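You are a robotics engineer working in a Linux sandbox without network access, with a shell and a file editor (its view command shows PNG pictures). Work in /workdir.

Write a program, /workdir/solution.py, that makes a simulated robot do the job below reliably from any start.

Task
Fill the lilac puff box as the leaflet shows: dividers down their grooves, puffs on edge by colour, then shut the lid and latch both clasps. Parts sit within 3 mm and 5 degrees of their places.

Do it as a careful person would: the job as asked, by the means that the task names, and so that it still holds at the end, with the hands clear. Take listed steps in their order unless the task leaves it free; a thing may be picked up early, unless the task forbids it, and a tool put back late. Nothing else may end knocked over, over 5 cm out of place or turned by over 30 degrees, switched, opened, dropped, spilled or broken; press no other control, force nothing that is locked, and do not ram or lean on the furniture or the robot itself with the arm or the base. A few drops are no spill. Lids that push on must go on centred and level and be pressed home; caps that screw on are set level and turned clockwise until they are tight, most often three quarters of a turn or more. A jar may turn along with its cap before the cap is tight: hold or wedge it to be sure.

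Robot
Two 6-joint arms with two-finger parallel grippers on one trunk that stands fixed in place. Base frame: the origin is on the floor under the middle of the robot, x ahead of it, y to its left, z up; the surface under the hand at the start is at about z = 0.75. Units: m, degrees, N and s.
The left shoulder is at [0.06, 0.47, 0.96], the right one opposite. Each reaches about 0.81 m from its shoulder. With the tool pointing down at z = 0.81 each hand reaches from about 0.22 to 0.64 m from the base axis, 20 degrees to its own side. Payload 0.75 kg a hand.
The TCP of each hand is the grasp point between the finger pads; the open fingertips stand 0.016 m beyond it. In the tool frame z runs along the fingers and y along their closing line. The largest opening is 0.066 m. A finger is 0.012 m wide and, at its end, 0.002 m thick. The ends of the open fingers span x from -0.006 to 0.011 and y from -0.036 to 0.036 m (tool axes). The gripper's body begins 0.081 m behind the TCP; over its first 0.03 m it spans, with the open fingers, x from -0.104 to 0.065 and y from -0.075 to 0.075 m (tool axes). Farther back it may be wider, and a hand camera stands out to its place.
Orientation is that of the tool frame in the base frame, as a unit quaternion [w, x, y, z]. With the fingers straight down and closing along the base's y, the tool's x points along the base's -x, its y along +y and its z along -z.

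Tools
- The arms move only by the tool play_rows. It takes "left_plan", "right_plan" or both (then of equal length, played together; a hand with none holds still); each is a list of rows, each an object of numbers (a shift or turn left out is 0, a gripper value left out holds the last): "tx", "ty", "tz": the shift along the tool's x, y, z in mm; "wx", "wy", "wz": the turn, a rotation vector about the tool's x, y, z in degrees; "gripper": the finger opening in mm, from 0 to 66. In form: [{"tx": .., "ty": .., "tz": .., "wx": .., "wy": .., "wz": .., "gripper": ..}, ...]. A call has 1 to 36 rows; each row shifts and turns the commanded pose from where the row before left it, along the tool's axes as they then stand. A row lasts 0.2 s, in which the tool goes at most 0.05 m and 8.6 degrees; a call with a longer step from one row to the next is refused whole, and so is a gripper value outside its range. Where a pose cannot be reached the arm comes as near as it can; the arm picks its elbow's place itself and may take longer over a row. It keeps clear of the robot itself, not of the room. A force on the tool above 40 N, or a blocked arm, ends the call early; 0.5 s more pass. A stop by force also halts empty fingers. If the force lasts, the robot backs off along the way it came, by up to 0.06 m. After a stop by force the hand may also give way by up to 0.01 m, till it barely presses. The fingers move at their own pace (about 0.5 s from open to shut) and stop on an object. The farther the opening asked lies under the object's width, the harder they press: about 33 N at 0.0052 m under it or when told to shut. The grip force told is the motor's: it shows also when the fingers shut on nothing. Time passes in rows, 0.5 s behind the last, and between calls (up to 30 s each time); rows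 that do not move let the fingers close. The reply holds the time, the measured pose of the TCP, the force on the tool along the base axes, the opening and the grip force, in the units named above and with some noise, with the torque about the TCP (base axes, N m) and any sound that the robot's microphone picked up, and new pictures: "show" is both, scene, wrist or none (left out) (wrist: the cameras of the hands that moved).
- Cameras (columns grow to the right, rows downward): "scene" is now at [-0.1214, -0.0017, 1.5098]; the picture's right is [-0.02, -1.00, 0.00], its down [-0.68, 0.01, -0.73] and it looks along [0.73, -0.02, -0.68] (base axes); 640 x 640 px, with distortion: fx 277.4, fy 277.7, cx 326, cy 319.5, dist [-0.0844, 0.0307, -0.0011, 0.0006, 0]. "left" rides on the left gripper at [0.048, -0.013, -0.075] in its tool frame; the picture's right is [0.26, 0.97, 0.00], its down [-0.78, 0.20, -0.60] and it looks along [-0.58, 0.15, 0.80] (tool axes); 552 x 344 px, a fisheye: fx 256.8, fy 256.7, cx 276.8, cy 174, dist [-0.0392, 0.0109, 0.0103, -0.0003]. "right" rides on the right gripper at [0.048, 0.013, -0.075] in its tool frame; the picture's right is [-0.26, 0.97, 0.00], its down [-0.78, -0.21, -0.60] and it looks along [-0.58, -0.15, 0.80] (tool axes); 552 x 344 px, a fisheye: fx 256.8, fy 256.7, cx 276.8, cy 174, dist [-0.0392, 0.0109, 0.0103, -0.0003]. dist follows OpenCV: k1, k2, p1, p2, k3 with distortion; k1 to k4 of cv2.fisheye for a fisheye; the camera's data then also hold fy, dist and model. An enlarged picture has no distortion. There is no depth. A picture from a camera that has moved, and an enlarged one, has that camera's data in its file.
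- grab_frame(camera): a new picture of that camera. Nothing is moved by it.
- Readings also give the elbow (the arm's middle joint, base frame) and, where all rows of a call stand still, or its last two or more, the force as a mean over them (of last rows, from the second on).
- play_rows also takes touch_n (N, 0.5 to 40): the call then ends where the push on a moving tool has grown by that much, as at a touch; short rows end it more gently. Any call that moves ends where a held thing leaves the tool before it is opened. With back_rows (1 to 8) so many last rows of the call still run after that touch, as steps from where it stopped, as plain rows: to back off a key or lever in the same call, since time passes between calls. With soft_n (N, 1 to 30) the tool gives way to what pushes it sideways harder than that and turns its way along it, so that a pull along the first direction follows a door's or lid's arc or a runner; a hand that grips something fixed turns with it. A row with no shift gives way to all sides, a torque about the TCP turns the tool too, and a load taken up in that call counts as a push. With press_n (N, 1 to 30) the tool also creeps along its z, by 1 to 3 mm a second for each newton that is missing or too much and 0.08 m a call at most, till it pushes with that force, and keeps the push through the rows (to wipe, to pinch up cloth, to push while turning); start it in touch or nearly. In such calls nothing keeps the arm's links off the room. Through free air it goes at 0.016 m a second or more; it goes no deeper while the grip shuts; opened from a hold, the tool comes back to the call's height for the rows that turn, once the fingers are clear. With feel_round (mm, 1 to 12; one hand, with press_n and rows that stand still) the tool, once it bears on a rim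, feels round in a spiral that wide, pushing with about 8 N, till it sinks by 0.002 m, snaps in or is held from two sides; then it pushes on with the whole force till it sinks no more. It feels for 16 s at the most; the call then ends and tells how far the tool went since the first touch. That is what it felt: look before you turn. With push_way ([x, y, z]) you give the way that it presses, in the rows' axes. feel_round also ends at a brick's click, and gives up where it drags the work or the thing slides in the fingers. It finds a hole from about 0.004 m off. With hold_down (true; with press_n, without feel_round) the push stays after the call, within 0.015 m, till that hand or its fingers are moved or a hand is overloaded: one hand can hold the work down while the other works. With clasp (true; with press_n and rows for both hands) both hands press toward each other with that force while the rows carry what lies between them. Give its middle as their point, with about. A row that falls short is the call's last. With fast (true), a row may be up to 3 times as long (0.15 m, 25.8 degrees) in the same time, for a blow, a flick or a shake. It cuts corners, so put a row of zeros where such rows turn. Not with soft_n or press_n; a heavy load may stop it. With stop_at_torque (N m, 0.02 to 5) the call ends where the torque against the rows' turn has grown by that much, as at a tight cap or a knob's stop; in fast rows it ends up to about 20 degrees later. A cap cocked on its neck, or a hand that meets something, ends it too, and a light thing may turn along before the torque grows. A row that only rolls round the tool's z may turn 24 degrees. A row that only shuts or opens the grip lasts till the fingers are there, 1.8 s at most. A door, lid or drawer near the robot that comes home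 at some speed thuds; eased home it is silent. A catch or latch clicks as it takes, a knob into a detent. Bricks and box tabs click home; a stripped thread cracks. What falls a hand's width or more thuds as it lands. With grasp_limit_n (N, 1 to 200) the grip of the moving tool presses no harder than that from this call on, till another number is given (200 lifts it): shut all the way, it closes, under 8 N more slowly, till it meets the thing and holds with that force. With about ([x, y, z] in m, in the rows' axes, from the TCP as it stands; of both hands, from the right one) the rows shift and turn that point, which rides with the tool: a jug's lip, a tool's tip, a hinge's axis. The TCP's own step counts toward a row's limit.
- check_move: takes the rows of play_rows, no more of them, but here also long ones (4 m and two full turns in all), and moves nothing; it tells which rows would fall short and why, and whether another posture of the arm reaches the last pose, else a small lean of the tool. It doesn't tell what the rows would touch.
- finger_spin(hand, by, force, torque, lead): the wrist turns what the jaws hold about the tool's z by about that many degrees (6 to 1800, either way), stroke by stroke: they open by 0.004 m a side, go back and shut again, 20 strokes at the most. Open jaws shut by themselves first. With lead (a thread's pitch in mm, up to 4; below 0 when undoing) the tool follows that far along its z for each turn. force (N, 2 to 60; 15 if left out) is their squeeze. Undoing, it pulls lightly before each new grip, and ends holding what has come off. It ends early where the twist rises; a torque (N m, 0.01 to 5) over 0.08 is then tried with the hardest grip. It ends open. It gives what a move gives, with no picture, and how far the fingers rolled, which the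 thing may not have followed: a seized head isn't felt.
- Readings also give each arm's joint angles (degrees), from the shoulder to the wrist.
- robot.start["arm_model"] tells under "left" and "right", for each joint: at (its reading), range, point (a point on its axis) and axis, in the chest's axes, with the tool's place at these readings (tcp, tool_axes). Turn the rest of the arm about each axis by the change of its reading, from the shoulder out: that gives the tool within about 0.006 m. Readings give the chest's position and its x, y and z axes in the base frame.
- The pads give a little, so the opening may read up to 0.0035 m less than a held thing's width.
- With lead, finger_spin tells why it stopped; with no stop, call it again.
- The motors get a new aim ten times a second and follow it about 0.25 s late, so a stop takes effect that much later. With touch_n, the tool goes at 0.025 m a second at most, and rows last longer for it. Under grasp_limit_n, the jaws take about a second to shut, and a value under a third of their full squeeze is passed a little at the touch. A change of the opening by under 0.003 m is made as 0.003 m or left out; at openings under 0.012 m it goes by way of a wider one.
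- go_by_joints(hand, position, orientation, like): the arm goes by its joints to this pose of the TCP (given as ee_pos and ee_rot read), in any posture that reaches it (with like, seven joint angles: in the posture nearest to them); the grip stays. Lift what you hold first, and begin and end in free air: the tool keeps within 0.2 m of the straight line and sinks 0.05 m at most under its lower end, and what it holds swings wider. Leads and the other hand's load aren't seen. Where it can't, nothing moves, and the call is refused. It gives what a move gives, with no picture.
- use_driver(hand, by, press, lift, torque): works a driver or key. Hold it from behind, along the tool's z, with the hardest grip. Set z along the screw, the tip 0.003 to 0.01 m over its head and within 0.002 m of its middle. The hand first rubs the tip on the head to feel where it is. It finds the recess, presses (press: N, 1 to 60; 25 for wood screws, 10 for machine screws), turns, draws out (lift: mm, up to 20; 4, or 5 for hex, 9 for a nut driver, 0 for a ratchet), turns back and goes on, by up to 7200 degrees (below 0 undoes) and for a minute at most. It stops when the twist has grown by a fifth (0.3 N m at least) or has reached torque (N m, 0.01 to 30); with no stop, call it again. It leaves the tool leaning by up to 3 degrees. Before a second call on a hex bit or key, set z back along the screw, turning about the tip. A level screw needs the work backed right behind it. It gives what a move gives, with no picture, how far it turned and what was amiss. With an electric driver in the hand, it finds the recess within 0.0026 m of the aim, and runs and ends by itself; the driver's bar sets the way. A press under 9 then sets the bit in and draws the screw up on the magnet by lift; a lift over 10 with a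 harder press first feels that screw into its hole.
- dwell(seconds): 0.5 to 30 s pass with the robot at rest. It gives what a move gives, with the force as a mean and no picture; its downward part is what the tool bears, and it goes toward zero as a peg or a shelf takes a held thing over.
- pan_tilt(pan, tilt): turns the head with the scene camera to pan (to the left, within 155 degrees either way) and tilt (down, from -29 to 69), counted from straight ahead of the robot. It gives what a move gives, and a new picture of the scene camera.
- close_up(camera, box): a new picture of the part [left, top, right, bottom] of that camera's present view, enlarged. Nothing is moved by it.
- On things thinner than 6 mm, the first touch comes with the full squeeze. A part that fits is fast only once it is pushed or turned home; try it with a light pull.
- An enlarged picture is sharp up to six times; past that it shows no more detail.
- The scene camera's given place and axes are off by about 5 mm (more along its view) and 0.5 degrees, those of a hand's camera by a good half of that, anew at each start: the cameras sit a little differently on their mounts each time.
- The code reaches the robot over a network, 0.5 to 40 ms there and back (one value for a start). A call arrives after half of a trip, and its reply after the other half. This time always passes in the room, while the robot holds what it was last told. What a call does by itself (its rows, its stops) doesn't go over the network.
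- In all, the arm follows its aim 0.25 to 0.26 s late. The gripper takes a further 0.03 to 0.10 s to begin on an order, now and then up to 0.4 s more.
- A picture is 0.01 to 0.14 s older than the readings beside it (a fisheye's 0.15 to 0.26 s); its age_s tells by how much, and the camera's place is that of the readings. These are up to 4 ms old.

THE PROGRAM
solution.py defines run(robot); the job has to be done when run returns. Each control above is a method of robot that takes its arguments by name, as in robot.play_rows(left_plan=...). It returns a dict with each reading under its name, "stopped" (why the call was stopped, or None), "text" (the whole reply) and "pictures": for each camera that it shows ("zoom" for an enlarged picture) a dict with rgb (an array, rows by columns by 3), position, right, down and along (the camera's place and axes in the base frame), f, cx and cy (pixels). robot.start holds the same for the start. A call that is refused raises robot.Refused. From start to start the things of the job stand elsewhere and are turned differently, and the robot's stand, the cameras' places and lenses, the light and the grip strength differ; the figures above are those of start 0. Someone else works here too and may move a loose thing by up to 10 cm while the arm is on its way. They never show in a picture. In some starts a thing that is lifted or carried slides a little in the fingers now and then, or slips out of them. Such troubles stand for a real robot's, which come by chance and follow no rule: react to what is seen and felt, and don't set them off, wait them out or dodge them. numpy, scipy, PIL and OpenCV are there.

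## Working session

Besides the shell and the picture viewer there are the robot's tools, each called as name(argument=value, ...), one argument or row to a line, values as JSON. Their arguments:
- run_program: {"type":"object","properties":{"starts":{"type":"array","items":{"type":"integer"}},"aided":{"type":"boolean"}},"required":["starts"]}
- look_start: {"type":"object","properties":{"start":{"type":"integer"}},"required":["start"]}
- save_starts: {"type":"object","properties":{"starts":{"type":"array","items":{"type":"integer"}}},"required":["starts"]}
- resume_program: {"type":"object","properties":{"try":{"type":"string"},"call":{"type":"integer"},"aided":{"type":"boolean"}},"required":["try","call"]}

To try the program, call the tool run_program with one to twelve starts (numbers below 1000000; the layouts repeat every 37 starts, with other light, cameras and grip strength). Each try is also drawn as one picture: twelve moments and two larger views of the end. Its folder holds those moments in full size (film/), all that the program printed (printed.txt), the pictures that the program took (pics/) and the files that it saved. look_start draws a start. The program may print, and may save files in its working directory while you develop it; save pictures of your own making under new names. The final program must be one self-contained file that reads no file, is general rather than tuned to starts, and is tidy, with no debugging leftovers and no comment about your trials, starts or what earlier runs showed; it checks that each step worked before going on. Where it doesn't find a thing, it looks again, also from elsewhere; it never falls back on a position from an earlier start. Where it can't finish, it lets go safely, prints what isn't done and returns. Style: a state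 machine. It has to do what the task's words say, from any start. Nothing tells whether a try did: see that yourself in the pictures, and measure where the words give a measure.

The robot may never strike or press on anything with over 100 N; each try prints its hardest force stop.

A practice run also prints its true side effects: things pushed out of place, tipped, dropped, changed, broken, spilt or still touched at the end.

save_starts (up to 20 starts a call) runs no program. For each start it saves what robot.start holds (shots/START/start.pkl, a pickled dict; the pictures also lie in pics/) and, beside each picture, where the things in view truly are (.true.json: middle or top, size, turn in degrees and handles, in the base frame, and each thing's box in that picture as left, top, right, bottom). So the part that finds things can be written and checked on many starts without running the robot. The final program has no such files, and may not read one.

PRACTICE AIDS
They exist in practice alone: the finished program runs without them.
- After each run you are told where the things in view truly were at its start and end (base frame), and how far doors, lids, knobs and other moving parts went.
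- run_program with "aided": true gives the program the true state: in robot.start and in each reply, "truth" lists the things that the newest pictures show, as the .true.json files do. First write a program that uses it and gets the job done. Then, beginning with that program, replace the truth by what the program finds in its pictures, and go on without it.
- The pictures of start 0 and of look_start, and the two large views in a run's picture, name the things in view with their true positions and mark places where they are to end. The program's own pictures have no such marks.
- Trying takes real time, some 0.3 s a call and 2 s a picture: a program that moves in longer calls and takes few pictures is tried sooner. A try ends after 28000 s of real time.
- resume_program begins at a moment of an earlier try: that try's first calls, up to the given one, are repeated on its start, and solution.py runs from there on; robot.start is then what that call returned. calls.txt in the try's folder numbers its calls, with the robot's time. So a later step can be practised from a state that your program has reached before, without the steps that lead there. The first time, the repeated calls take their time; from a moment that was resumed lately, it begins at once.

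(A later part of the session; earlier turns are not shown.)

```bash
cd /workdir && cat src/track.py
```

```text
# ---------------------------------------------------------------- fitting line models to pictures

RANDOM = np.random.default_rng(0)


def sample(image, uv, border=np.nan):
    uv = np.asarray(uv, np.float32)
    flat = uv.reshape(uv.shape[0], -1, 2)
    out = cv2.remap(image, flat[..., 0], flat[..., 1], cv2.INTER_LINEAR,
                    borderMode=cv2.BORDER_CONSTANT, borderValue=(border,) * 4)
    return out.reshape(uv.shape[:-1] + image.shape[2:])


def line_points(a, b, spacing):
    """Points along a straight piece, each with the piece's direction."""
    a, b = np.asarray(a, float), np.asarray(b, float)
    n = max(1, int(round(np.linalg.norm(b - a) / spacing)))
    s = (np.arange(n)[:, None] + 0.5) / n
    return np.hstack([a + s * (b - a), np.tile(unit(b - a), (n, 1))])


def profiles(view, image, points, tangents, reach, step=0.5, along=2.0):
    """Picture values across model lines (camera frame): pixels, normals, offsets, values."""
    uv = view.pixels(points)
    t = unit(view.pixels(points + 1e-4 * tangents) - uv + 1e-9)
    n = np.column_stack([-t[:, 1], t[:, 0]])
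    offsets = np.arange(-reach, reach + step / 2, step)
    grid = uv[:, None] + offsets[None, :, None] * n[:, None]
    values = np.mean([sample(image, grid + s * along * t[:, None]) for s in (-1, -0.5, 0, 0.5, 1)], 0)
    return uv, n, offsets, values


def window_mean(values, offsets, low, high):
    """Means of each profile over [offset + low, offset + high]; low and high are per profile."""
    step = offsets[1] - offsets[0]
    bad = np.isnan(values)
    stack = np.dstack([np.cumsum(np.where(bad, 0, values), 1), np.cumsum(bad, 1)]).astype(np.float32)
    rows = np.arange(len(values))[:, None] + np.zeros(len(offsets))

    def at(d):
        return sample(stack, np.dstack([np.arange(len(offsets)) - 0.5 + d[:, None] / step, rows]))

    total = at(high) - at(low)
    return np.where(total[..., 1] < 0.01, total[..., 0] * step / (high - low)[:, None], np.nan)


def find_ridges(view, image, T, lines, width, reach, faint):
    """How well a bright line shows at each distance from the model's lines."""
    points, tangents = apply(T, lines[:, :3]), lines[:, 3:6] @ T[:3, :3].T
    w = np.clip(width * view.f[0] / np.maximum(points[:, 2], 0.02), 1.5, 30)
    side = np.maximum(w / 2, 1.5)
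    uv, n, offsets, values = profiles(view, image, points, tangents, np.ceil(reach + w.max() + 3))
    middle = window_mean(values, offsets, -w / 2, w / 2)
    before = window_mean(values, offsets, -w / 2 - side, -w / 2)
    after = window_mean(values, offsets, w / 2, w / 2 + side)
    score = np.sqrt(np.clip(middle - before, 0, None) * np.clip(middle - after, 0, None))
    return evidence(lines, uv, n, score[:, np.abs(offsets) <= reach] / faint)


def find_steps(view, image, T, lines, reach, faint):
    """How much the value rises toward the side that columns 6 to 8 name; of colours, how much they differ."""
    points, tangents = apply(T, lines[:, :3]), lines[:, 3:6] @ T[:3, :3].T
    uv, n, offsets, values = profiles(view, image, points, tangents, np.ceil(reach + 5))
    w = np.full(len(points), 2.0)
    rises = [window_mean(v, offsets, 0 * w, w) - window_mean(v, offsets, -w, 0 * w)
             for v in np.atleast_3d(values).transpose(2, 0, 1)]
    if image.ndim == 3:
        score = np.linalg.norm(rises, axis=0)
    else:
        inward = view.pixels(points + 1e-4 * lines[:, 6:9] @ T[:3, :3].T) - uv
        score = rises[0] * np.sign(np.sum(inward * n, 1))[:, None]
    return evidence(lines, uv, n, score[:, np.abs(offsets) <= reach] / faint)


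def evidence(lines, uv, n, score):
    """A row for each model point in view: the point, its pixel, its normal, then scores by half pixels."""
    rows = np.column_stack([lines[:, :3], uv, n, np.clip(np.nan_to_num(score), 0, None)])
    return rows[np.isfinite(score[:, score.shape[1] // 2])]


def best_peaks(rows):
    """A row for each model point: the point, the pixel of its best peak, the normal, a weight."""
    score = rows[:, 7:]
    offsets = (np.arange(score.shape[1]) - score.shape[1] // 2) / 2
    inner = score[:, 1:-1]
    peak = (inner >= score[:, :-2]) & (inner > score[:, 2:])
    k = np.argmax(peak * inner * (1 - 0.3 * (offsets[1:-1] / offsets[-1]) ** 2), 1) + 1
    i = np.arange(len(score))
    a, b, c = score[i, k - 1], score[i, k], score[i, k + 1]
    found = peak[i, k - 1] & (b > 1)
    place = found * (offsets[k] + 0.25 * (a - c) / np.minimum(a - 2 * b + c, -1e-9))
    return np.column_stack([rows[:, :3], rows[:, 3:5] + place[:, None] * rows[:, 5:7], rows[:, 5:7],
                            found * np.clip(b / 4, 0, 1)])


def misses(view, T, found):
    return np.sum((view.pixels(apply(T, found[:, :3])) - found[:, 3:5]) * found[:, 5:7], 1)


def slopes(function, x):
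    value = function(x)
    return value, np.stack([(function(x + 1e-6 * e) - value) / 1e-6 for e in np.eye(len(x))], -1)


def draw_steps(J, sigma, spread, count):
    """Random steps, the first of them zero, that move a model's pixels by about spread."""
    cover = np.linalg.inv(J.T @ J * (3 / len(J) / spread ** 2) + np.diag(1 / sigma ** 2))
    steps = RANDOM.normal(size=(count, len(sigma))) @ np.linalg.cholesky(cover).T
    steps[0] = 0
    return steps


class Fit:
    """Fits numbers x, known to within sigma, so that a model at place(x) meets its edges in a view."""

    def __init__(self, view, edges, place, sigma, reach, start=None):
        self.view, self.edges, self.place, self.sigma = view, edges, place, sigma
        self.x = np.zeros(len(sigma)) if start is None else start
        while reach > 4:
            self.scan(reach)
            reach = np.ceil(reach / 2.5)
        for reach in (4, 3, 2.5):
            self.refine(reach)
        self.T = place(self.x)
        self.met = (np.abs(misses(view, self.T, self.found)) < 1.0) & (self.found[:, 7] > 0)
        self.count = int(self.met.sum())
        self.share = self.count / max(len(self.found), 1)

    def scan(self, reach):
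        """Draws ever closer rounds of trials that gather the most edge strength."""
        rows = self.edges(self.view, self.place(self.x), reach)
        if len(rows) < 6:
            return
        J = slopes(lambda x: misses(self.view, self.place(x), rows), self.x)[1]
        strength = np.clip(rows[:, 7:] / 4, 0, 1).astype(np.float32)
        middle, step = strength.shape[1] // 2, np.zeros(len(self.x))
        for spread in reach * np.array([0.5, 0.5, 0.3, 0.2, 0.1, 0.05]):
            scores = cv2.GaussianBlur(strength, (0, 0), 0.5 + spread / 3, sigmaY=1e-3)
            scores[:, [0, -1]] = 0
            trials = step + draw_steps(J, self.sigma, spread, 1500)
            at = np.clip(np.rint(2 * trials @ J.T).astype(int) + middle, 0, 2 * middle)
            gathered = scores[np.arange(len(J)), at].sum(1)
            step = trials[np.argmax(gathered - 0.3 * np.sum(((self.x + trials) / self.sigma) ** 2, 1))]
        self.x = self.x + step

    def refine(self, reach):
        self.found = found = best_peaks(self.edges(self.view, self.place(self.x), reach))
        prior = 1 / (2 * self.sigma) ** 2
        for _ in range(3):
            r, J = slopes(lambda x: misses(self.view, self.place(x), found), self.x)
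            w = found[:, 7] / (1 + (r / (reach / 2.5)) ** 2) ** 2
            self.cover = np.linalg.inv(J.T @ (J * w[:, None]) + np.diag(prior))
            self.x = self.x - self.cover @ (J.T @ (w * r) + prior * self.x)

    def doubt(self, function):
        """The largest standard error of a point that depends on the fitted numbers."""
        J = slopes(function, self.x)[1]
        return float(np.sqrt(np.linalg.eigvalsh(J @ self.cover @ J.T).max()))


def form(part, x):
    """A part as a grip has shaped it, after a small move by six numbers and a change of its thickness by a seventh."""
    return from_vec(x) @ np.diag([part.narrow, part.squash + x[6], 1, 1])


def search(view, thing, place, sigma, count):
    """Draws trials of numbers x for the best cover of a thing's colour patch: x and a score up to 1."""
    colouring = np.nan_to_num(thing.colouring(view) - 0.5).astype(np.float32)
    x = np.zeros(len(sigma))
    for spread in (60, 30, 15, 8, 4):
        points, signs = thing.patch(np.linalg.inv(place(x))[:3, 3])
        uv, J = slopes(lambda x: view.pixels(apply(place(x), points)), x)
        near = np.all(np.abs(uv - [view.w / 2, view.h / 2]) < 0.6 * view.w, 1) & (apply(place(x), points)[:, 2] > 0.03)
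        if near.sum() < 10:
            return x, 0.0
        steps = draw_steps(J[near].reshape(-1, len(x)), sigma, spread, count)
        blurred = cv2.GaussianBlur(colouring, (0, 0), 1 + spread / 15)
        scores = sample(blurred, uv[near] + np.tensordot(steps, J[near], (1, 2)), 0.0) @ signs[near]
        x = x + steps[np.argmax(scores - 0.001 * np.sum(((x + steps) / sigma) ** 2, 1))]
    return x, scores.max()


def roam(view, seen, thing, guesses, sigma):
    """Shifts and turns guessed poses onto a thing's colour patch, and keeps the best few at each height."""
    def moved(guess, x):
        return pose(p=x[:3]) @ guess @ from_vec(np.r_[0, 0, 0, x[3:]])

    levels = {}
    for guess in guesses:
        x, score = search(view, thing, lambda x: seen @ moved(guess, x) @ form(thing, np.zeros(7)), sigma, 1000)
        levels.setdefault(round(guess[2, 3] / 0.02), []).append((score, moved(guess, x)))
    return [T for trials in levels.values() for _, T in sorted(trials, key=lambda trial: -trial[0])[:6]]
```

```bash
cd /workdir && cat src/things.py
```

```text
# ---------------------------------------------------------------- the things, in their own frames

TABLE = 0.75
GROOVES = [0.088, 0.044, 0.0, -0.044, -0.088]
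SEAT_HEIGHT = 0.031
RIM_HEIGHT = 0.058
CLASPS = [0.075, -0.075]
PUFF_RADIUS = 0.027
PUFF_TINTS = {'brown': (0.40, -0.21), 'purple': (0.28, 0.64), 'pink': (0.73, 0.23),
              'yellow': (0.20, -1.27), 'green': (-0.60, -0.44), 'blue': (-0.50, 0.30)}
RIBBON_WIDTH = 26
FACET = 22.5
LEAFLET_ORDER = ['brown', 'purple', 'pink', 'yellow', 'green', 'blue']
PLACES = [(colour, 0.11 - 0.044 * k + side) for k, colour in enumerate(LEAFLET_ORDER) for side in (0.0088, -0.0088)]
HINGE = shift(0.053, 0, 0.0582)
WIDE = 0.03


def edge_points(a, b, inward, spacing):
    side = line_points(a, b, spacing)
    return np.hstack([side, np.tile(inward, (len(side), 1))])


def frame_lines(half_x, half_y, z, gap, spacing):
    """The four straight sides of a level rectangle, with inward directions."""
    sides = [((s * half_x, gap - half_y, z), (s * half_x, half_y - gap, z), (-s, 0, 0)) for s in (-1, 1)]
    sides += [((gap - half_x, s * half_y, z), (half_x - gap, s * half_y, z), (0, -s, 0)) for s in (-1, 1)]
    return np.vstack([edge_points(*side, spacing) for side in sides])


def moved_lines(T, lines):
    return np.hstack([apply(T, lines[:, :3])] + [lines[:, k:k + 3] @ T[:3, :3].T for k in range(3, lines.shape[1], 3)])


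def lid_pose(angle):
    return HINGE @ turn('y', angle) @ inv(HINGE)


def stepped_outline(eye, steps):
    """The outline of a stack of slabs; steps are (half x, half y, z) of their edges."""
    lines = []
    for axis, s in ((0, -1), (0, 1), (1, -1), (1, 1)):
        step = max(steps, key=lambda e: (e[axis] - s * eye[axis]) / (eye[2] - e[2]))
        a, b, inward = np.array(step, float), np.array(step, float), np.zeros(3)
        a[axis] = b[axis] = s * step[axis]
        b[1 - axis] -= 0.004
        a[1 - axis] = -b[1 - axis]
        inward[axis] = -s
        lines.append(edge_points(a, b, inward, 0.006))
    return np.vstack(lines)


def hull_lines(eye, corners, spacing):
    """The outline of a convex body as the eye sees it, with inward directions."""
    rays = unit(corners - eye)
    axes = np.linalg.svd(rays.mean(0)[None])[2]
    seen = rays @ axes[1:].T / np.maximum(rays @ unit(rays.mean(0)), 0.05)[:, None]
    hull = corners[cv2.convexHull(seen.astype(np.float32), returnPoints=False)[:, 0]]
    lines = np.vstack([line_points(a, b, spacing) for a, b in zip(hull, np.roll(hull, -1, 0))])
    return np.hstack([lines, unit(corners.mean(0) - lines[:, :3])])


def corners_of(xs, ys, zs):
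    return np.array([(x, y, z) for x in xs for y in ys for z in zs], float)


def band_lines(eye, centre, count=48):
    """The part of a puff's dark band that faces the eye; the puff's axis is y."""
    a = np.linspace(0, 2 * np.pi, count, endpoint=False)
    out = np.column_stack([np.cos(a), 0 * a, np.sin(a)])
    points = centre + PUFF_RADIUS * out
    lines = np.hstack([points, np.column_stack([-np.sin(a), 0 * a, np.cos(a)])])
    return lines[np.sum(unit(eye - points) * out, 1) > 0.4]


PUFF_SHAPE = (0.0222, 0.0045, 0.008)


def puff_outline(eye, count=56):
    """Points, directions and inward normals of a puff's outline as the eye sees it."""
    flat, round_, half = PUFF_SHAPE
    sight = unit(-eye)
    u = unit(np.cross(sight, [1e-3, 1, 0]))
    a = np.linspace(0, 2 * np.pi, 720, endpoint=False)[:, None]
    across = np.cos(a) * u + np.sin(a) * np.cross(sight, u)
    n = across
    for _ in range(4):
        stretched = n * [round_, half, round_]
        points = flat * unit(n * [1, 0, 1] + 1e-9) + unit(stretched) * [round_, half, round_]
        size = np.sum(points * across, 1) / (np.linalg.norm(eye) + points @ sight)
        n = unit(across - size[:, None] * sight)
    seen = (points - eye) / ((points - eye) @ sight)[:, None]
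    run = np.r_[0, np.cumsum(np.linalg.norm(np.diff(seen, axis=0), axis=1))]
    run = run / run[-1] + 1.5 * a[:, 0] / (2 * np.pi)
    at = np.linspace(0, run[-1], count, endpoint=False)
    points, n = (np.column_stack([np.interp(at, run, c) for c in v.T]) for v in (points, n))
    return np.hstack([points, unit(np.cross(n, points - eye)), -n])


def in_sight(points, eye):
    """Which points, in the box's frame, are not hidden behind a wall or a divider."""
    inside = np.all(np.abs(points) < (0.049, 0.133, RIM_HEIGHT), 1)
    passing = points + (eye - points) * (RIM_HEIGHT - points[:, 2:]) / (eye[2] - points[:, 2:])
    middle = (np.floor(points[:, 1] / 0.044) + 0.5) * 0.044
    return ~inside | (np.abs(passing[:, 0]) < 0.0462) & (np.abs(passing[:, 1] - middle) < 0.0205)


class Divider:
    """A plate that the hand's camera sees almost edge on: its first picture, taken at a known depth, tells how
    it lies between the pads, and later ones how it has slid in their plane."""
    name = 'divider'
    thinnest, thickest, narrow, squash = 0.0005, 0.004, 1.0, 0.95
    play = np.r_[0.002, 0.0005, 0.00002, np.radians([0.7, 0.7, 0.5]), 0.15]
    later_play = np.r_[0.002, 0.00002, 0.002, np.radians([0.02, 2, 0.02]), 0.1]
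    half = np.array([0.0465, 0.00115, 0.027])

    def edges(self, view, T, reach):
        eye, (x, y, z) = inv(T)[:3, 3], self.half
        s = np.sign(eye[1])
        sides = [((0.005 - x, d, z), (x - 0.005, d, z), 0.003) for d in (-y, y)]
        sides += [((0.002 - x, s * y, -z), (x - 0.002, s * y, -z), 0.003)]
        for end in (-x, x):
            sides.append(((end, s * y, 0.002 - z), (end, s * y, z - 0.005), 0.002))
            if eye[0] / end > 1.1:
                sides.append(((end, -s * y, 0.002 - z), (end, -s * y, z - 0.005), 0.002))
                sides.append(((end, -y / 3, -z), (end, y / 3, -z), 0.0002))
        lines = np.vstack([line_points(*side) for side in sides])
        return find_steps(view, np.dstack([3 * view.tint, view.shade]), T, lines, reach, 0.04)


class Puff:
    """A foam disc whose axis is y; a grip makes it thinner, or narrower along its x."""
    thinnest, thickest, narrow, squash = 0.005, 0.018, 1.0, 0.97
    play = later_play = np.r_[0.002, 0.0007, 0.002, np.radians([1.5, 0.01, 1.5]), 0.1]
    stances = [turn('z', yaw) @ turn('x', lean) for lean, step in ((0, 30), (30, 45), (60, 72), (90, 360))
               for yaw in range(0, 360 if lean else 180, step)]

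    def __init__(self, colour):
        self.colour, self.name, self.covering = colour, colour + ' puff', None

    def uncovered(self, rows, eye):
        """Leaves out the points that the covering fingers hide."""
        if self.covering is None:
            return rows
        held, opening = self.covering
        return rows[~behind_fingers(apply(held, rows[:, :3]), apply(held, eye), opening)]

    def likeness(self, view):
        if self.colour not in view.likenesses:
            want = np.float32(PUFF_TINTS[self.colour])
            size = np.linalg.norm(want)
            along, across = view.hue @ want / size, view.hue @ (want[::-1] * np.float32([1, -1])) / size
            view.likenesses[self.colour] = (np.minimum(along, size) - np.minimum(np.abs(across), 0.5)) / size
        return view.likenesses[self.colour]

    def colouring(self, view):
        return np.clip(self.likeness(view), 0, 1)

    def patch(self, eye):
        return patch_of(self.uncovered(puff_outline(eye), eye), 0.0015)

    def edges(self, view, T, reach):
        eye = np.linalg.inv(T)[:3, 3]
        rows = find_steps(view, self.likeness(view), T, puff_outline(eye), reach, 0.05)
        band = band_lines(eye, np.zeros(3), 72)
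        if len(band):
            rows = np.vstack([rows, find_ridges(view, view.darkness, T, band, 0.002, reach, 0.08)])
        if view.box is not None:
            rows = rows[in_sight(apply(inv(view.box) @ T, rows[:, :3]), inv(view.box)[:3, 3])]
        return self.uncovered(rows, eye)

    def blank(self, view, T):
        """Leaves a known puff of this colour out of all later fits to a picture."""
        if T[2, 3] > 0.04:
            outline = view.pixels(apply(T, 1.03 * puff_outline(inv(T)[:3, 3])[:, :3]))
            cv2.fillConvexPoly(self.likeness(view), np.rint(outline).astype(np.int32), float('nan'))

    def patches(self, view, camera):
        """Frames at a height near the table where patches of this colour and about this size show."""
        coloured = cv2.morphologyEx((self.colouring(view) > 0.62).astype(np.uint8), cv2.MORPH_OPEN, np.ones((3, 3), np.uint8))
        coloured = cv2.morphologyEx(coloured, cv2.MORPH_CLOSE, np.ones((9, 9), np.uint8))
        stats, middles = (a[1:] for a in cv2.connectedComponentsWithStats(coloured)[2:])
        rays = view.rays(middles) @ camera[:3, :3].T
        depths = (TABLE + 0.04 - camera[2, 3]) / np.minimum(rays[:, 2], -1e-3)
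        areas = stats[:, cv2.CC_STAT_AREA] * (depths / view.f[0]) ** 2
        return [pose(p=camera[:3, 3] + d * ray) for d, ray, area in zip(depths, rays, areas) if 0.0002 < area < 0.008 and d < 1.3]

    @staticmethod
    def height(P):
        """How far the middle of a puff at P is above its lowest point."""
        return PUFF_SHAPE[2] + (PUFF_RADIUS - PUFF_SHAPE[2]) * np.hypot(P[0, 1], P[1, 1])

    @staticmethod
    def gap(points):
        flat, round_, half = PUFF_SHAPE
        section = np.stack([np.hypot(points[..., 0], points[..., 2]), points[..., 1]], -1)
        return gap_to_block(section, (flat, half - round_)) - round_

    @staticmethod
    def by_faces(P, u):
        """Ways to take a puff at P, each picked by seven numbers u between -1 and 1: the openings, the tool's
        poses on the way in and at the end, and how poorly they hold."""
        across, opening = np.sign(u[0]) * P[:3, 1], 0.023 + 0.005 * u[4]
        along = downward(across, 45 * u[1])
        tips = P[:3, 3] - (0.017 + 0.003 * u[2]) * along + 0.35 * (opening - 0.016) * u[3] * across
        return opening, tool_poses(across, along, tips), tool_poses(across, along, tips), u[2] ** 2

    @staticmethod
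    def by_rim(P, u):
        """Likewise across its rim; on the way in, a finger may roll it away from a wall."""
        across = np.cos(np.pi * u[0]) * P[:3, 0] + np.sin(np.pi * u[0]) * P[:3, 2]
        along, aside = downward(across, 45 * u[1]), 0.014 * u[3] ** 3 * across
        tips = P[:3, 3] + (0.002 + 0.004 * u[2]) * along + aside + 0.003 * u[6] * np.cross(across, along)
        entry = tips - (0.016 * along + 0.5 * (1 + u[5]) * aside) * (1 - (along @ P[:3, 1:2]) ** 2)
        poor = 4 + 2 * (u[2] - 0.5) ** 2 + 3 * u[3] ** 6 + u[6] ** 2
        return 0.061 + 0.005 * u[4], tool_poses(across, along, entry), tool_poses(across, along, tips), poor

    def ribbon(self, view, T):
        """The angle about the axis at which the ribbon breaks the dark band, or None."""
        eye = inv(T)[:3, 3]
        angles = np.degrees(np.arctan2(eye[0], eye[2])) + np.arange(-52, 45, 0.5)
        a, y = np.radians(angles), np.array([[-0.55], [-0.4], [0.4], [0.55], [-0.1], [0.0], [0.1]])
        r = PUFF_SHAPE[0] + PUFF_SHAPE[1] * np.sqrt(1 - y * y)
        rim = np.dstack([r * np.sin(a), PUFF_SHAPE[2] * self.squash * y + 0 * a, r * np.cos(a)])
        strip = -sample(view.darkness, view.pixels(apply(T, rim)))
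        plain = np.nan_to_num(0.5 - np.clip((strip[:4].mean(0) - strip[4:].mean(0)) / 0.45, 0, 1))
        scores = np.convolve(plain, np.ones(2 * RIBBON_WIDTH + 1))
        return angles[0] + (scores.argmax() - RIBBON_WIDTH) / 2 if scores.max() > 3 else None


def downward(across, tilts):
    """Directions square to the given ones, tilted away from the steepest."""
    level = unit(np.cross(across, [1e-4, 0, 1]))
    return np.cos(np.radians(tilts)) * np.cross(across, level) + np.sin(np.radians(tilts)) * level


def tool_poses(across, along, tips):
    T = np.tile(np.eye(4), (len(tips), 1, 1))
    T[:, :3] = np.stack([np.cross(across, along), across, along, tips], -1)
    return T @ inv(TIP)


def patch_of(outline, margin):
    """Points just inside and just outside an outline, with their signs."""
    points = [outline[::3, :3] + d * margin * outline[::3, 6:9] for d in (1, 3, -1, -3)]
    return np.vstack(points), np.repeat([1, 1, -1, -1], len(points[0])) / (2 * len(points[0]))


def behind_fingers(points, eye, opening):
    """Which points, in a tool's frame, its fingers hide from an eye."""
    p = points[:, None] + np.linspace(0, 0.04, 21)[:, None] * unit(eye - points)[:, None]
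    x, out, h = p[..., 0], np.abs(p[..., 1]) - opening / 2, TIP[2, 3] - p[..., 2]
    return np.any((h > -0.002) & (out > -0.0015) & (out < 0.459 * h + 0.004) & (x > -0.003 - 0.354 * h) & (x < 0.011 + 0.189 * h), 1)


def finger_lines(eye, opening):
    """The outline of both fingertips in the tool frame, with inward directions."""
    lines = []
    for s in (-1, 1):
        y = s * (opening / 2 - 0.00013)
        near, far = np.array([0.0088, y + s * 0.0017, 0.0164]), np.array([-0.0012, y, 0.0164])
        pieces = [(near, near + 0.026 * np.array([0.189, s * 0.459, -1]), (-1, 0, 0))]
        if s * (y - eye[1]) > 0.004:
            pieces += [(far, far + 0.026 * np.array([-0.354, s * 0.097, -1]), (0, s, 0)),
                       (far + [0.001, 0, 0], far + [0.009, 0, 0], (0, s, 0))]
        lines += [edge_points(a, b, inward, np.linalg.norm(b - a) / 12)[1:] for a, b, inward in pieces]
    return np.vstack(lines)


class Box:
    name = 'box'
    turns = range(-75, 76, 15)

    def __init__(self):
        self.pose = self.home = None
        self.lid, self.dividers, self.puffs, self.latched = 180.0, set(), {}, set()
        rim, lid_rim = frame_lines(0.0489, 0.13315, 0.0565, 0.007, 0.004), frame_lines(0.0489, 0.1332, 0.06015, 0.007, 0.007)
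        self.rim, self.lid_rim = (lines[self.plain(lines)] for lines in (rim, lid_rim))
        self.ribs = np.vstack([line_points((x, y + d, 0.005), (x, y + d, 0.045), 0.007)
                               for x in (-0.0446, 0.0446) for y in GROOVES for d in (-0.003, 0.003)])

    @staticmethod
    def plain(lines):
        """Which points of a rim are clear of the catches and the hinges."""
        x, y = lines[:, 0], np.abs(lines[:, 1])
        catch = (x < -0.048) & (np.abs(y - 0.075) < 0.016)
        hinge = (x > 0.048) & ((y < 0.012) | (np.abs(y - 0.096) < 0.012))
        return ~catch & ~hinge

    def colouring(self, view):
        return np.clip(view.lilac / 0.09, 0, 1) * (np.abs(view.tint[..., 0] - 0.05) < 0.15)

    def patch(self, eye):
        body = stepped_outline(eye, [(0.05, 0.134, 0.0), (0.05, 0.134, 0.058)])
        if self.lid > 150:
            lid = stepped_outline(eye - [0.106, 0, 0], [(0.05, 0.134, 0.047), (0.05, 0.134, 0.058)])
            body = np.vstack([body[body[:, 6] >= 0], moved_lines(shift(0.106), lid[lid[:, 6] <= 0])])
        return patch_of(body, 0.006)

    def edges(self, view, T, reach):
        return (self.open_edges if self.lid else self.shut_edges)(view, T, reach)

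    def gap(self, points, at):
        """Signed distances from the open box; for a part at a point within it, all but that hollow counts as solid."""
        over = points[..., 2] - RIM_HEIGHT
        if abs(at[1]) < 0.1327 and abs(at[0]) < 0.049:
            walls = [-0.1327, 0.1327] + [GROOVES[k] for k in self.dividers]
            low, high = max(y for y in walls if y <= at[1]), min(y for y in walls if y > at[1])
            hollow = gap_to_block(points - (0, (low + high) / 2, 1.004), (0.0472, (high - low) / 2 - 0.00115, 1))
            ribs = [gap_to_block(np.abs(points - (0, y, 0)) - (0.045, 0, 0), (0.002, 0.004, 0.05)) for y in GROOVES]
            return np.min([np.maximum(over, -hollow)] + ribs, 0)
        if abs(at[1]) < 0.1327 and abs(at[0] - 0.106) < 0.049:
            return np.maximum(over, -gap_to_block(points - (0.106, 0, 1.048), (0.0472, 0.1315, 1)))
        return gap_to_block(points - (0.053, 0, 0), (0.1036, 0.135, RIM_HEIGHT))

    def floor(self, point):
        """The height of the lowest surface under a point of the base frame."""
        return 0.004 * np.all(np.abs(apply(inv(self.pose), point)[:2]) < (0.049, 0.133))

    def divider_offset(self, view, camera, k):
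        """How far from its seat a divider's top edge shows to a camera that stands beside it, or None."""
        T = inv(camera) @ self.pose
        eye = inv(T)[:3, 3]
        y = GROOVES[k] + np.sign(GROOVES[k] - eye[1]) * Divider.half[1]
        top = edge_points((-0.04, y, RIM_HEIGHT), (0.04, y, RIM_HEIGHT), (0, eye[1] - y, 0), 0.003)
        reach = np.ceil(0.0045 * view.f[0] / np.linalg.norm(top[:, :3].mean(0) - eye))
        found = best_peaks(find_steps(view, -view.lilac, T, top, reach, 0.02))
        rays = view.rays(found[found[:, 7] > 0, 3:5]) @ T[:3, :3]
        offsets = eye[1] + rays[:, 1] * (RIM_HEIGHT - eye[2]) / rays[:, 2] - y
        return float(np.percentile(np.abs(offsets), 60)) if len(offsets) >= 8 else None

    def clasp_front(self, view, camera, y):
        """How far out from the box's middle a yellow clasp stands, or None if none shows."""
        C = inv(self.pose) @ camera
        rays = view.rays(np.argwhere((view.hue[..., 1] < -0.5) & (view.grey > 0.2))[:, ::-1]) @ C[:3, :3].T
        points = C[:3, 3] + rays * (0.046 - C[2, 3]) / rays[:, 2:]
        out = -points[(np.abs(points[:, 1] - y) < 0.009) & (np.abs(points[:, 0] + 0.075) < 0.025), 0]
        return float(np.percentile(out, 99)) if len(out) > 100 else None

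    def shut_edges(self, view, T, reach):
        corners = np.vstack([corners_of((-x, x), (-y, y), (z,)) for x, y, z in (
            (0.0506, 0.131, 0), (0.048, 0.1338, 0), (0.0502, 0.1325, 0.0715), (0.0475, 0.1353, 0.0715))])
        bead = edge_points((-0.0472, -0.12, 0.0694), (-0.0472, 0.12, 0.0694), (-1, 0, 0), 0.005)
        plain = np.where(view.hue[..., 1] < -0.5, np.float32('nan'), view.shade)
        return np.vstack([find_steps(view, view.plastic, T, hull_lines(inv(T)[:3, 3], corners, 0.005), reach, 0.02),
                          find_steps(view, plain, T, bead, reach, 0.04), *self.divider_tops(view, T, reach)])

    def divider_tops(self, view, T, reach):
        tops = [line_points((-0.036, GROOVES[k], RIM_HEIGHT), (0.036, GROOVES[k], RIM_HEIGHT), 0.012) for k in self.dividers]
        return [find_ridges(view, view.shade, T, np.vstack(tops), 0.0023, reach, 0.06)] if tops else []

    def open_edges(self, view, T, reach):
        eye = inv(T)[:3, 3]
        outside = np.sum((eye - self.rim[:, :3]) * -self.rim[:, 6:9], 1)
        grazing = np.abs(outside) < 0.25 * (eye[2] - 0.0565)
        lines = np.vstack([self.rim[~grazing], moved_lines(lid_pose(self.lid), self.lid_rim)])
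        found = [find_ridges(view, view.plastic, T, lines, 0.0035, reach, 0.015)]
        if grazing.any():
            clean = self.rim[grazing]
            clean[:, 6:9] *= np.where(outside[grazing] > 0, -1, 1)[:, None]
            clean[:, :3] -= 0.00183 * clean[:, 6:9]
            found.append(find_steps(view, view.plastic, T, clean, reach, 0.012))
        sight = np.abs(eye - self.ribs[:, :3])
        ribs = self.ribs[(sight[:, 1] < 0.7 * sight[:, 0]) & (sight[:, 0] > 0.3 * sight[:, 2])]
        if len(ribs) and view.f[0] / np.linalg.norm(eye) > 1200:
            found.append(find_ridges(view, view.plastic, T, ribs, 0.0018, reach, 0.012))
        return np.vstack(found + self.divider_tops(view, T, reach))


class Stand:
    """A stepped wooden plate with slots."""
    turns = range(-75, 91, 15)

    def __init__(self):
        self.pose, self.full = None, set(range(len(self.slots)))

    def colouring(self, view):
        strength = np.linalg.norm(view.tint, axis=2)
        return np.clip(np.maximum(view.wood / 0.25, strength / 0.2 - 1.5), 0, 1)

    def patch(self, eye):
        return patch_of(stepped_outline(eye, self.steps), 0.005)

    def gap(self, points, at):
        return np.min([gap_to_block(points, step) for step in self.steps[1:]], 0)

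    def edges(self, view, T, reach):
        plate = find_steps(view, view.wood, T, stepped_outline(inv(T)[:3, 3], self.steps), reach, 0.05)
        return np.vstack([plate, self.contents(view, T, reach)]) if self.full else plate


class Rack(Stand):
    name = 'rack'
    steps = [(0.0695, 0.1093, 0.0), (0.0695, 0.1093, 0.008), (0.0595, 0.098, 0.02)]
    slots = [np.array([0.0, y, 0.035]) for y in (0.076, 0.038, 0.0, -0.038, -0.076)]

    def contents(self, view, T, reach):
        tops = [line_points(self.slots[k] + [-0.042, 0, 0.027], self.slots[k] + [0.042, 0, 0.027], 0.006)
                for k in self.full]
        return find_ridges(view, view.shade, T, np.vstack(tops), 0.002, reach, 0.06)


class Tray(Stand):
    name = 'tray'
    steps = [(0.1215, 0.1092, 0.0), (0.1215, 0.1092, 0.008), (0.1115, 0.099, 0.02)]
    slots = [np.array([x, y, 0.035]) for x in (-0.08, 0.0, 0.08) for y in (0.078, 0.026, -0.026, -0.078)]
    colours = None

    def contents(self, view, T, reach):
        bands = np.vstack([band_lines(inv(T)[:3, 3], self.slots[k], 36) for k in self.full])
        return find_ridges(view, -view.shade, T, bands[bands[:, 2] > 0.025], 0.003, reach, 0.08)

    def sort_colours(self, view, camera):
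        """Tells each slot's colour from a picture of the full tray, two puffs to a colour."""
        T = inv(camera) @ self.pose
        tints = []
        for slot in self.slots:
            band = band_lines(inv(T)[:3, 3], slot)[:, :3]
            rim = band[band[:, 2] > 0.035]
            uv = view.pixels(apply(T, np.vstack([rim + [0, d, 0] for d in (-0.004, 0.004)])))
            seen = sample(view.tint, uv[None])[0]
            seen = seen[np.isfinite(seen[:, 0])]
            tints.append(np.median(seen, 0) if len(seen) > 3 else (np.nan, np.nan))
        wanted = np.array([PUFF_TINTS[colour] for colour, _ in PLACES])
        cost = np.nan_to_num(np.linalg.norm(np.array(tints)[:, None] - wanted, axis=2), nan=0.5)
        self.colours = [PLACES[k][0] for k in linear_sum_assignment(cost)[1]]


def planar(x):
    return flat_pose(x[0], x[1], 0, np.degrees(x[2]))


def find_on_table(view, thing, others):
    """The thing's pose on the table, away from others, from a picture of the head camera; or None."""
    xs, ys = np.arange(0.1, 0.8, 0.01), np.arange(-0.7, 0.7, 0.01)
    grid = np.dstack(np.meshgrid(xs, ys, indexing='ij') + (np.full((len(xs), len(ys)), TABLE + 0.02),))
    amount = cv2.GaussianBlur(np.nan_to_num(sample(thing.colouring(view), view.project(grid))), (0, 0), 5)
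    for other in others:
        amount[np.linalg.norm(grid - other.pose[:3, 3], axis=2) < 0.15] = 0
    if thing.pose is not None:
        amount[np.linalg.norm(grid - thing.pose[:3, 3], axis=2) > 0.18] = 0
    trials = []
    for _ in range(3 if thing.pose is None else 1):
        centre = grid[np.unravel_index(amount.argmax(), amount.shape)]
        amount[np.linalg.norm(grid - centre, axis=2) < 0.17] = 0
        for yaw in thing.turns:
            seed = flat_pose(centre[0], centre[1], TABLE, yaw)
            x, score = search(view, thing, lambda x: inv(view.T) @ seed @ planar(x), np.array([0.04, 0.03, 0.1]), 500)
            trials.append((score, seed @ planar(x)))
    best = None
    for score, seed in sorted(trials, key=lambda t: -t[0])[:4]:
        fit = Fit(view, thing.edges, lambda x: inv(view.T) @ seed @ planar(x) @ shift(z=x[3]),
                  np.array([0.01, 0.01, 0.05, 0.002]), 8)
        if score > 0.45 and fit.share > 0.2 and (best is None or fit.count > best[0]):
            best = fit.count, seed @ planar(fit.x)
```

```bash
cd /workdir && cat src/arm.py
```

```text
# ---------------------------------------------------------------- one arm

STILL = {'tx': 0.0}
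RIM_SQUEEZE = 8


class Trouble(Exception):
    """A step did not work out; the text says what was seen."""


class Strayed(Trouble):
    """A part is not where it should be; place is where it was last known, or where it was laid on purpose."""

    def __init__(self, part, place, how, laid=False):
        super().__init__('the %s %s' % (part.name, how))
        self.part, self.place, self.laid, self.searched = part, place, laid, []


def quaternion_pose(position, q):
    return pose(Rot.from_quat([q[1], q[2], q[3], q[0]]).as_matrix(), position)


def row_of(move):
    values = np.r_[1000 * move[:3, 3], np.degrees(to_vec(move)[3:])]
    return dict(zip(('tx', 'ty', 'tz', 'wx', 'wy', 'wz'), map(float, values)))


def nominal_mount(name):
    s = SIDE[name]
    along = unit([-0.5768, 0.1527 * s, 0.8025])
    right = unit([0.2562 * s, 0.9666, 0.0])
    right = unit(right - along * (right @ along))
    return pose(np.column_stack([right, np.cross(along, right), along]), [0.0483, -0.0128 * s, -0.0742])


def lead(q, sense):
    """How far the command has to lie ahead of joints that move in the given sense, for weight and friction."""
    load = 1.6 * (UPPER_ARM[0] * np.cos(q[1]) + UPPER_ARM[1] * np.sin(q[1])) + FOREARM * np.sin(q[1] + q[2]) - 0.4
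    sag = np.array([0, -0.8 - 1.7 * load, -0.5, 0, -0.05, 0])
    return np.radians(sag + sense * np.array([0.25, 0.53 + load, 0.37, 0.11, 0.08, 0.24]))


def with_lead(goal, start):
    return goal + lead(goal, np.clip((goal - start) / np.radians(0.06), -1, 1))


class Arm:
    """Keeps the commanded joints and the calibration of one arm."""

    def __init__(self, robot, name):
        self.robot, self.name = robot, name
        self.mount = nominal_mount(name)
        self.base, self.offset, self.offsets, self.clicks = np.eye(4), np.zeros(6), {}, 0
        self.cast = self.part = self.held = None
        self.by_rim, self.trust = False, 0.0
        self.lens = View(robot.start['pictures'][name])
        self.read(robot.start)
        self.lose_track()

    def lose_track(self):
        self.command = self.q + lead(self.q, 0)
        self.unsure = np.full(6, np.radians(1.0) ** 2)

    def keep_track(self, start, last):
        """Corrects the reckoned command by where the joints have come to rest; last began the move's final leg."""
        moved = self.q - last
        stuck = np.abs(moved) < np.radians(0.2)
        ahead = np.clip(self.command - self.q, lead(self.q, -1), lead(self.q, 1))
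        ahead = np.where(stuck, ahead, lead(self.q, np.sign(moved)))
        self.unsure += np.radians(0.03) ** 2 + (0.004 * np.abs(self.q - start).max()) ** 2
        gain = self.unsure / (self.unsure + np.radians(np.where(stuck, 0.3, 0.17)) ** 2)
        self.command = self.command + gain * (self.q + ahead - self.command)
        self.unsure *= 1 - gain * ~stuck

    def read(self, reply):
        n = self.name
        self.reply = reply
        self.clicks += 'click' in str(reply.get('heard'))
        self.width, self.squeeze = reply[n + '_gripper_width'], reply[n + '_gripper_force']
        self.force = np.array(reply.get(n + '_mean force', reply[n + '_force']), float)
        q = np.radians(np.array(reply[n + '_joint angles'], float)[[0, 1, 3, 4, 5, 6]])
        q[[0, 3, 5]] *= -SIDE[n]
        turned = quaternion_pose((0, 0, 0), reply[n + '_ee_rot'])

        def misfit(q):
            T = forward(n, q)
            elbow = shoulder(n) + rot('z', np.degrees(q[0])) @ rot('y', np.degrees(q[1])) @ [UPPER_ARM[0], 0, UPPER_ARM[1]]
            return np.r_[T[:3, 3] - reply[n + '_ee_pos'], elbow - reply[n + '_elbow'], 0.05 * to_vec(inv(turned) @ T)[3:]]

        r, J = slopes(misfit, q)
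        self.q = q - np.linalg.solve(J.T @ J + 0.06 ** 2 * np.eye(6), J.T @ r)

    @property
    def tool(self):
        """Where the tool truly is, as far as the pictures have shown."""
        return self.tool_at(self.q)

    def tool_at(self, q):
        return self.base @ forward(self.name, q + self.offset)

    def reach(self, T):
        return wrist_reach(self.name, inv(self.base) @ T)

    def strain(self, *poses):
        return max(strain_of(self.name, inv(self.base) @ T) for T in poses)

    def joints_for(self, T):
        q = inverse(self.name, inv(self.base) @ T)
        if self.reach(T) > 0.603 or np.any(q < JOINT_LOW) or np.any(q > JOINT_HIGH):
            raise Trouble('the %s arm cannot reach %s' % (self.name, T[:3, 3].round(3)))
        return q - self.offset

    def rows_to(self, joints, step, spin=6.0):
        """Rows that lead the command through the given joint angles."""
        rows, q0 = [], self.command
        for q1 in joints:
            n = 1
            while True:
                path = [forward(self.name, q0 + (q1 - q0) * k / n) for k in range(n + 1)]
                moves = np.array([to_vec(inv(a) @ b) for a, b in zip(path, path[1:])])
                excess = max(np.linalg.norm(moves[:, :3], axis=1).max() / step,
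                             np.degrees(np.linalg.norm(moves[:, 3:], axis=1).max()) / spin)
                if excess <= 1:
                    break
                n = max(n + 1, int(n * excess))
            rows += [row_of(from_vec(move)) for move in moves]
            q0 = q1
        return rows

    def send(self, rows, **options):
        """Plays rows; a stop or an emptied grip is a trouble."""
        self.read(self.robot.play_rows(**{self.name + '_plan': rows}, **options))
        stopped = self.reply['stopped']
        if stopped:
            self.recover()
        self.check_hold()
        if stopped:
            raise Trouble('the %s arm was stopped: %s' % (self.name, stopped))

    def wait(self, seconds):
        self.read(self.robot.dwell(seconds=seconds))

    def recover(self):
        self.wait(0.5)
        self.lose_track()

    def check_hold(self):
        if self.part and self.width < (WIDE if self.by_rim else self.part.thinnest):
            part, self.part = self.part, None
            raise Strayed(part, self.tool @ self.held, 'has left the fingers')

    def play(self, path, step, spin):
        """Leads the joints along a path that begins where they are."""
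        commands = [with_lead(path[1], path[0]) - path[1] + path[0]] + [with_lead(b, a) for a, b in zip(path, path[1:])]
        rows = self.rows_to(commands, step, spin) + [STILL] * 2
        for k in range(0, len(rows), 36):
            self.send(rows[k:k + 36])
        if np.abs(self.q - path[-1]).max() > np.radians(15):
            raise Trouble('the %s arm has not followed its path' % self.name)
        self.command = commands[-1]
        self.keep_track(path[0], path[-2])

    def travel(self, *poses):
        """A quick move by the joints through free air, with its middle lifted where it would sag."""
        path = [self.q]
        for goal in map(self.joints_for, poses):
            first, middle, last = (self.tool_at(q) @ TIP for q in (path[-1], (path[-1] + goal) / 2, goal))
            sag = min(first[2, 3], last[2, 3]) - middle[2, 3]
            if sag > 0.005:
                with suppress(Trouble):
                    path.append(self.joints_for(shift(z=sag) @ middle @ inv(TIP)))
            path.append(goal)
        self.play(path, 0.04, 8.0)

    def glide(self, *goals, step=0.01):
        """A slow move in straight lines."""
        path, start = [self.q], self.tool
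        for goal in goals:
            way = to_vec(inv(start) @ goal)
            count = int(np.ceil(max(np.linalg.norm(way[:3]) / 0.025, np.linalg.norm(way[3:]) / 0.1, 1e-3)))
            path += [self.joints_for(start @ from_vec(way * k / count)) for k in range(1, count + 1)]
            start = goal
        self.play(path, step, 4.0)

    def rise(self, height):
        """Takes the fingertips straight up to a height over the table, drawing in where the reach ends."""
        goal = shift(z=TABLE + height - (self.tool @ TIP)[2, 3]) @ self.tool
        if goal[2, 3] > self.tool[2, 3] + 0.005:
            while self.reach(goal) > 0.597:
                goal = pose(p=0.002 * unit(shoulder(self.name) - goal[:3, 3])) @ goal
            self.glide(goal, step=0.02)

    def off_by(self, goal):
        """How far the fingertips, or the part that they hold, are from a goal; height counts less."""
        point = self.held if self.part else TIP
        way = ((self.tool @ point)[:3, 3] - (goal @ point)[:3, 3]) * [1, 1, 0.4]
        return float(np.hypot(np.linalg.norm(way), 0.03 * np.linalg.norm(to_vec(inv(self.tool) @ goal)[3:])))

    def settle(self, goal, within, tries=4):
        """Closes in on a goal, unless something holds the hand back."""
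        for _ in range(tries):
            before = self.off_by(goal)
            if before > within:
                self.glide(goal)
            if self.off_by(goal) > max(0.003, 0.8 * before):
                break

    def short_of(self, goal):
        """How far the fingertips have stayed behind a goal, along their own way."""
        return float((inv(self.tool @ TIP) @ goal @ TIP)[2, 3])

    def ease(self, *rows, **options):
        """Takes the strain off the joints, so that they stay at rest through the rows that follow."""
        eased = self.q + lead(self.q, 0)
        self.send(self.rows_to([eased], 0.04, 8.0) + list(rows), **options)
        self.command = eased

    def grip(self, opening, **options):
        self.ease({'gripper': 1000.0 * opening}, **options)

    def take(self, part, place, thickest=None):
        """Shuts the fingers on the faces of a part that stands at a place; tells whether they hold it, and it alone."""
        thickest = thickest or part.thickest
        self.grip(0.0, grasp_limit_n=200)
        if self.width > thickest:
            self.wait(0.5)
        if part.thinnest <= self.width <= thickest:
            held = inv(self.tool) @ place
            self.part, self.by_rim = part, False
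            self.held = pose(rot('y', np.degrees(np.arctan2(held[0, 2], held[2, 2]))), held[:3, 3] * [1, 0, 1])
            if isinstance(part, Puff):
                part.narrow, part.squash, part.covering = 1.0, self.width / (2 * PUFF_SHAPE[2]), None
        return self.part is not None

    def take_by_rim(self, part, place):
        """Shuts the fingers lightly across a part; its held frame then has x along their closing line."""
        self.grip(0.0, grasp_limit_n=RIM_SQUEEZE)
        self.wait(1.5)
        if WIDE < self.width < 0.057:
            held = inv(self.tool) @ place
            axis = unit(held[:3, 1] * [1, 0, 1])
            self.part, self.by_rim = part, True
            self.held = pose(np.column_stack([(0, 1, 0), axis, np.cross((0, 1, 0), axis)]), held[:3, 3] * [1, 0, 1])
            part.narrow = min((self.width + 0.002) / (2 * PUFF_RADIUS), 1.0)
        return self.part is not None

    def release(self, opening):
        self.part = None
        self.grip(opening)

    def picture(self, half=0.95, down=-0.55, right=0.0):
        """An undistorted picture round a direction of the hand's camera."""
        ends = self.lens.pixels([[right - half, down, 1], [right + half, down, 1]])
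        row = np.clip(ends[:, 1].mean(), 8, self.lens.h - 8)
        box = [max(ends[0, 0], 0), row - 6, min(ends[1, 0], self.lens.w), row + 6]
        reply = self.robot.close_up(camera=self.name, box=[int(round(v)) for v in box])
        return View(reply['pictures']['zoom'], self.cast)

    def picture_of(self, T, half):
        x, y, z = (inv(self.tool @ self.mount) @ T)[:3, 3]
        way = np.clip(np.array([y, x]) / max(z, 0.03), -1.2, 1.2)
        aim = np.clip(way, -0.7, 0.7)
        return self.picture(half + np.abs(way - aim).max(), *aim)

    def calibrate(self, view):
        """Finds the camera's place on the hand from the fingertips' outline."""
        def edges(view, T, reach):
            return find_steps(view, -view.grey, T, finger_lines(inv(T)[:3, 3], self.width), reach, 0.08)

        nominal = nominal_mount(self.name)
        fit = Fit(view, edges, lambda x: inv(nominal @ from_vec(x)), np.repeat([0.003, 0.005], 3), 24)
        if fit.share > 0.7:
            self.mount = inv(fit.T)
        return fit.share > 0.7

    def head_for(self, thing):
        """Takes up the joint errors that were last seen at a thing."""
        self.offset = self.offsets.get(thing.name, self.offset)

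    def locate(self, thing, view, wide=False):
        """Fits a thing on the table and this arm's joint errors to a picture; tells whether it fitted.
        The errors turn the hand by some degrees, but hardly shift it: at first sight the base takes up that shift."""
        def base(x):
            return self.base if self.offsets else pose(p=(self.tool - self.tool_at(self.q + x[:6]))[:3, 3] * [1, 1, 0])

        def place(x):
            return inv(base(x) @ forward(self.name, self.q + self.offset + x[:6]) @ self.mount) @ thing.pose @ planar(x[6:])

        doubt = (0.15, 0.5) if thing.name in self.offsets else (0.3, 1.2) if self.offsets else (0.3, 3.0)
        sigma = np.r_[np.radians(np.repeat(doubt, 3)), (0.012, 0.012, 0.04) if wide else (0.003, 0.003, 0.01)]
        start = search(view, thing, place, sigma, 4000)[0] if wide else None
        fit = Fit(view, thing.edges, place, sigma, np.ceil((0.13 if wide else 0.08) * view.f[0]), start)
        if fit.share < (0.45 if wide else 0.38) or fit.count < (40 if wide else 20):
            return False
        if self.cast is None:
            self.cast = view.white
        self.base = base(fit.x)
        self.offset = self.offsets[thing.name] = self.offset + fit.x[:6]
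        thing.pose = thing.pose @ planar(fit.x[6:])
        if isinstance(thing, Box):
            view.box = fit.T
        return True

    def inspect(self, view):
        """Fits the pose of the held part to a picture; trust is then 1, or else the share of it that showed as expected."""
        part, self.trust = self.part, 0.0
        pads = pose(p=inv(self.held)[:3, 3] * [1, 0, 1]) @ shift(z=-0.009)
        for scale, share in ((1, 0.6), (3.5, 0.66)):
            fit = Fit(view, part.edges, lambda x: inv(self.mount) @ self.held @ pads @ form(part, x) @ inv(pads),
                      part.play * scale, np.ceil(0.04 * scale * view.f[0]))
            self.trust = self.trust or fit.share * min(fit.count / 16, 1)
            if fit.share >= share and fit.count >= 15:
                self.held = self.held @ pads @ from_vec(fit.x) @ inv(pads)
                part.play, self.trust = part.later_play, 1.0
                break

    def spot(self, part, guesses, view, sigma, wide=None):
        """The pose of a part that fits a picture best, sought near some guesses, or as wide round them; or None."""
        seen = inv(self.tool @ self.mount)
        if wide is not None:
            guesses = roam(view, seen, part, guesses, wide)
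        best, most = None, 0.45
        for guess in guesses:
            fit = Fit(view, part.edges, lambda x: seen @ guess @ form(part, x), sigma,
                      np.ceil(2.5 * sigma[:3].max() / max((seen @ guess)[2, 3], 0.05) * view.f[0] + 3))
            if fit.share > most and fit.count >= 15:
                best, most = guess @ from_vec(fit.x), fit.share
        return best
```

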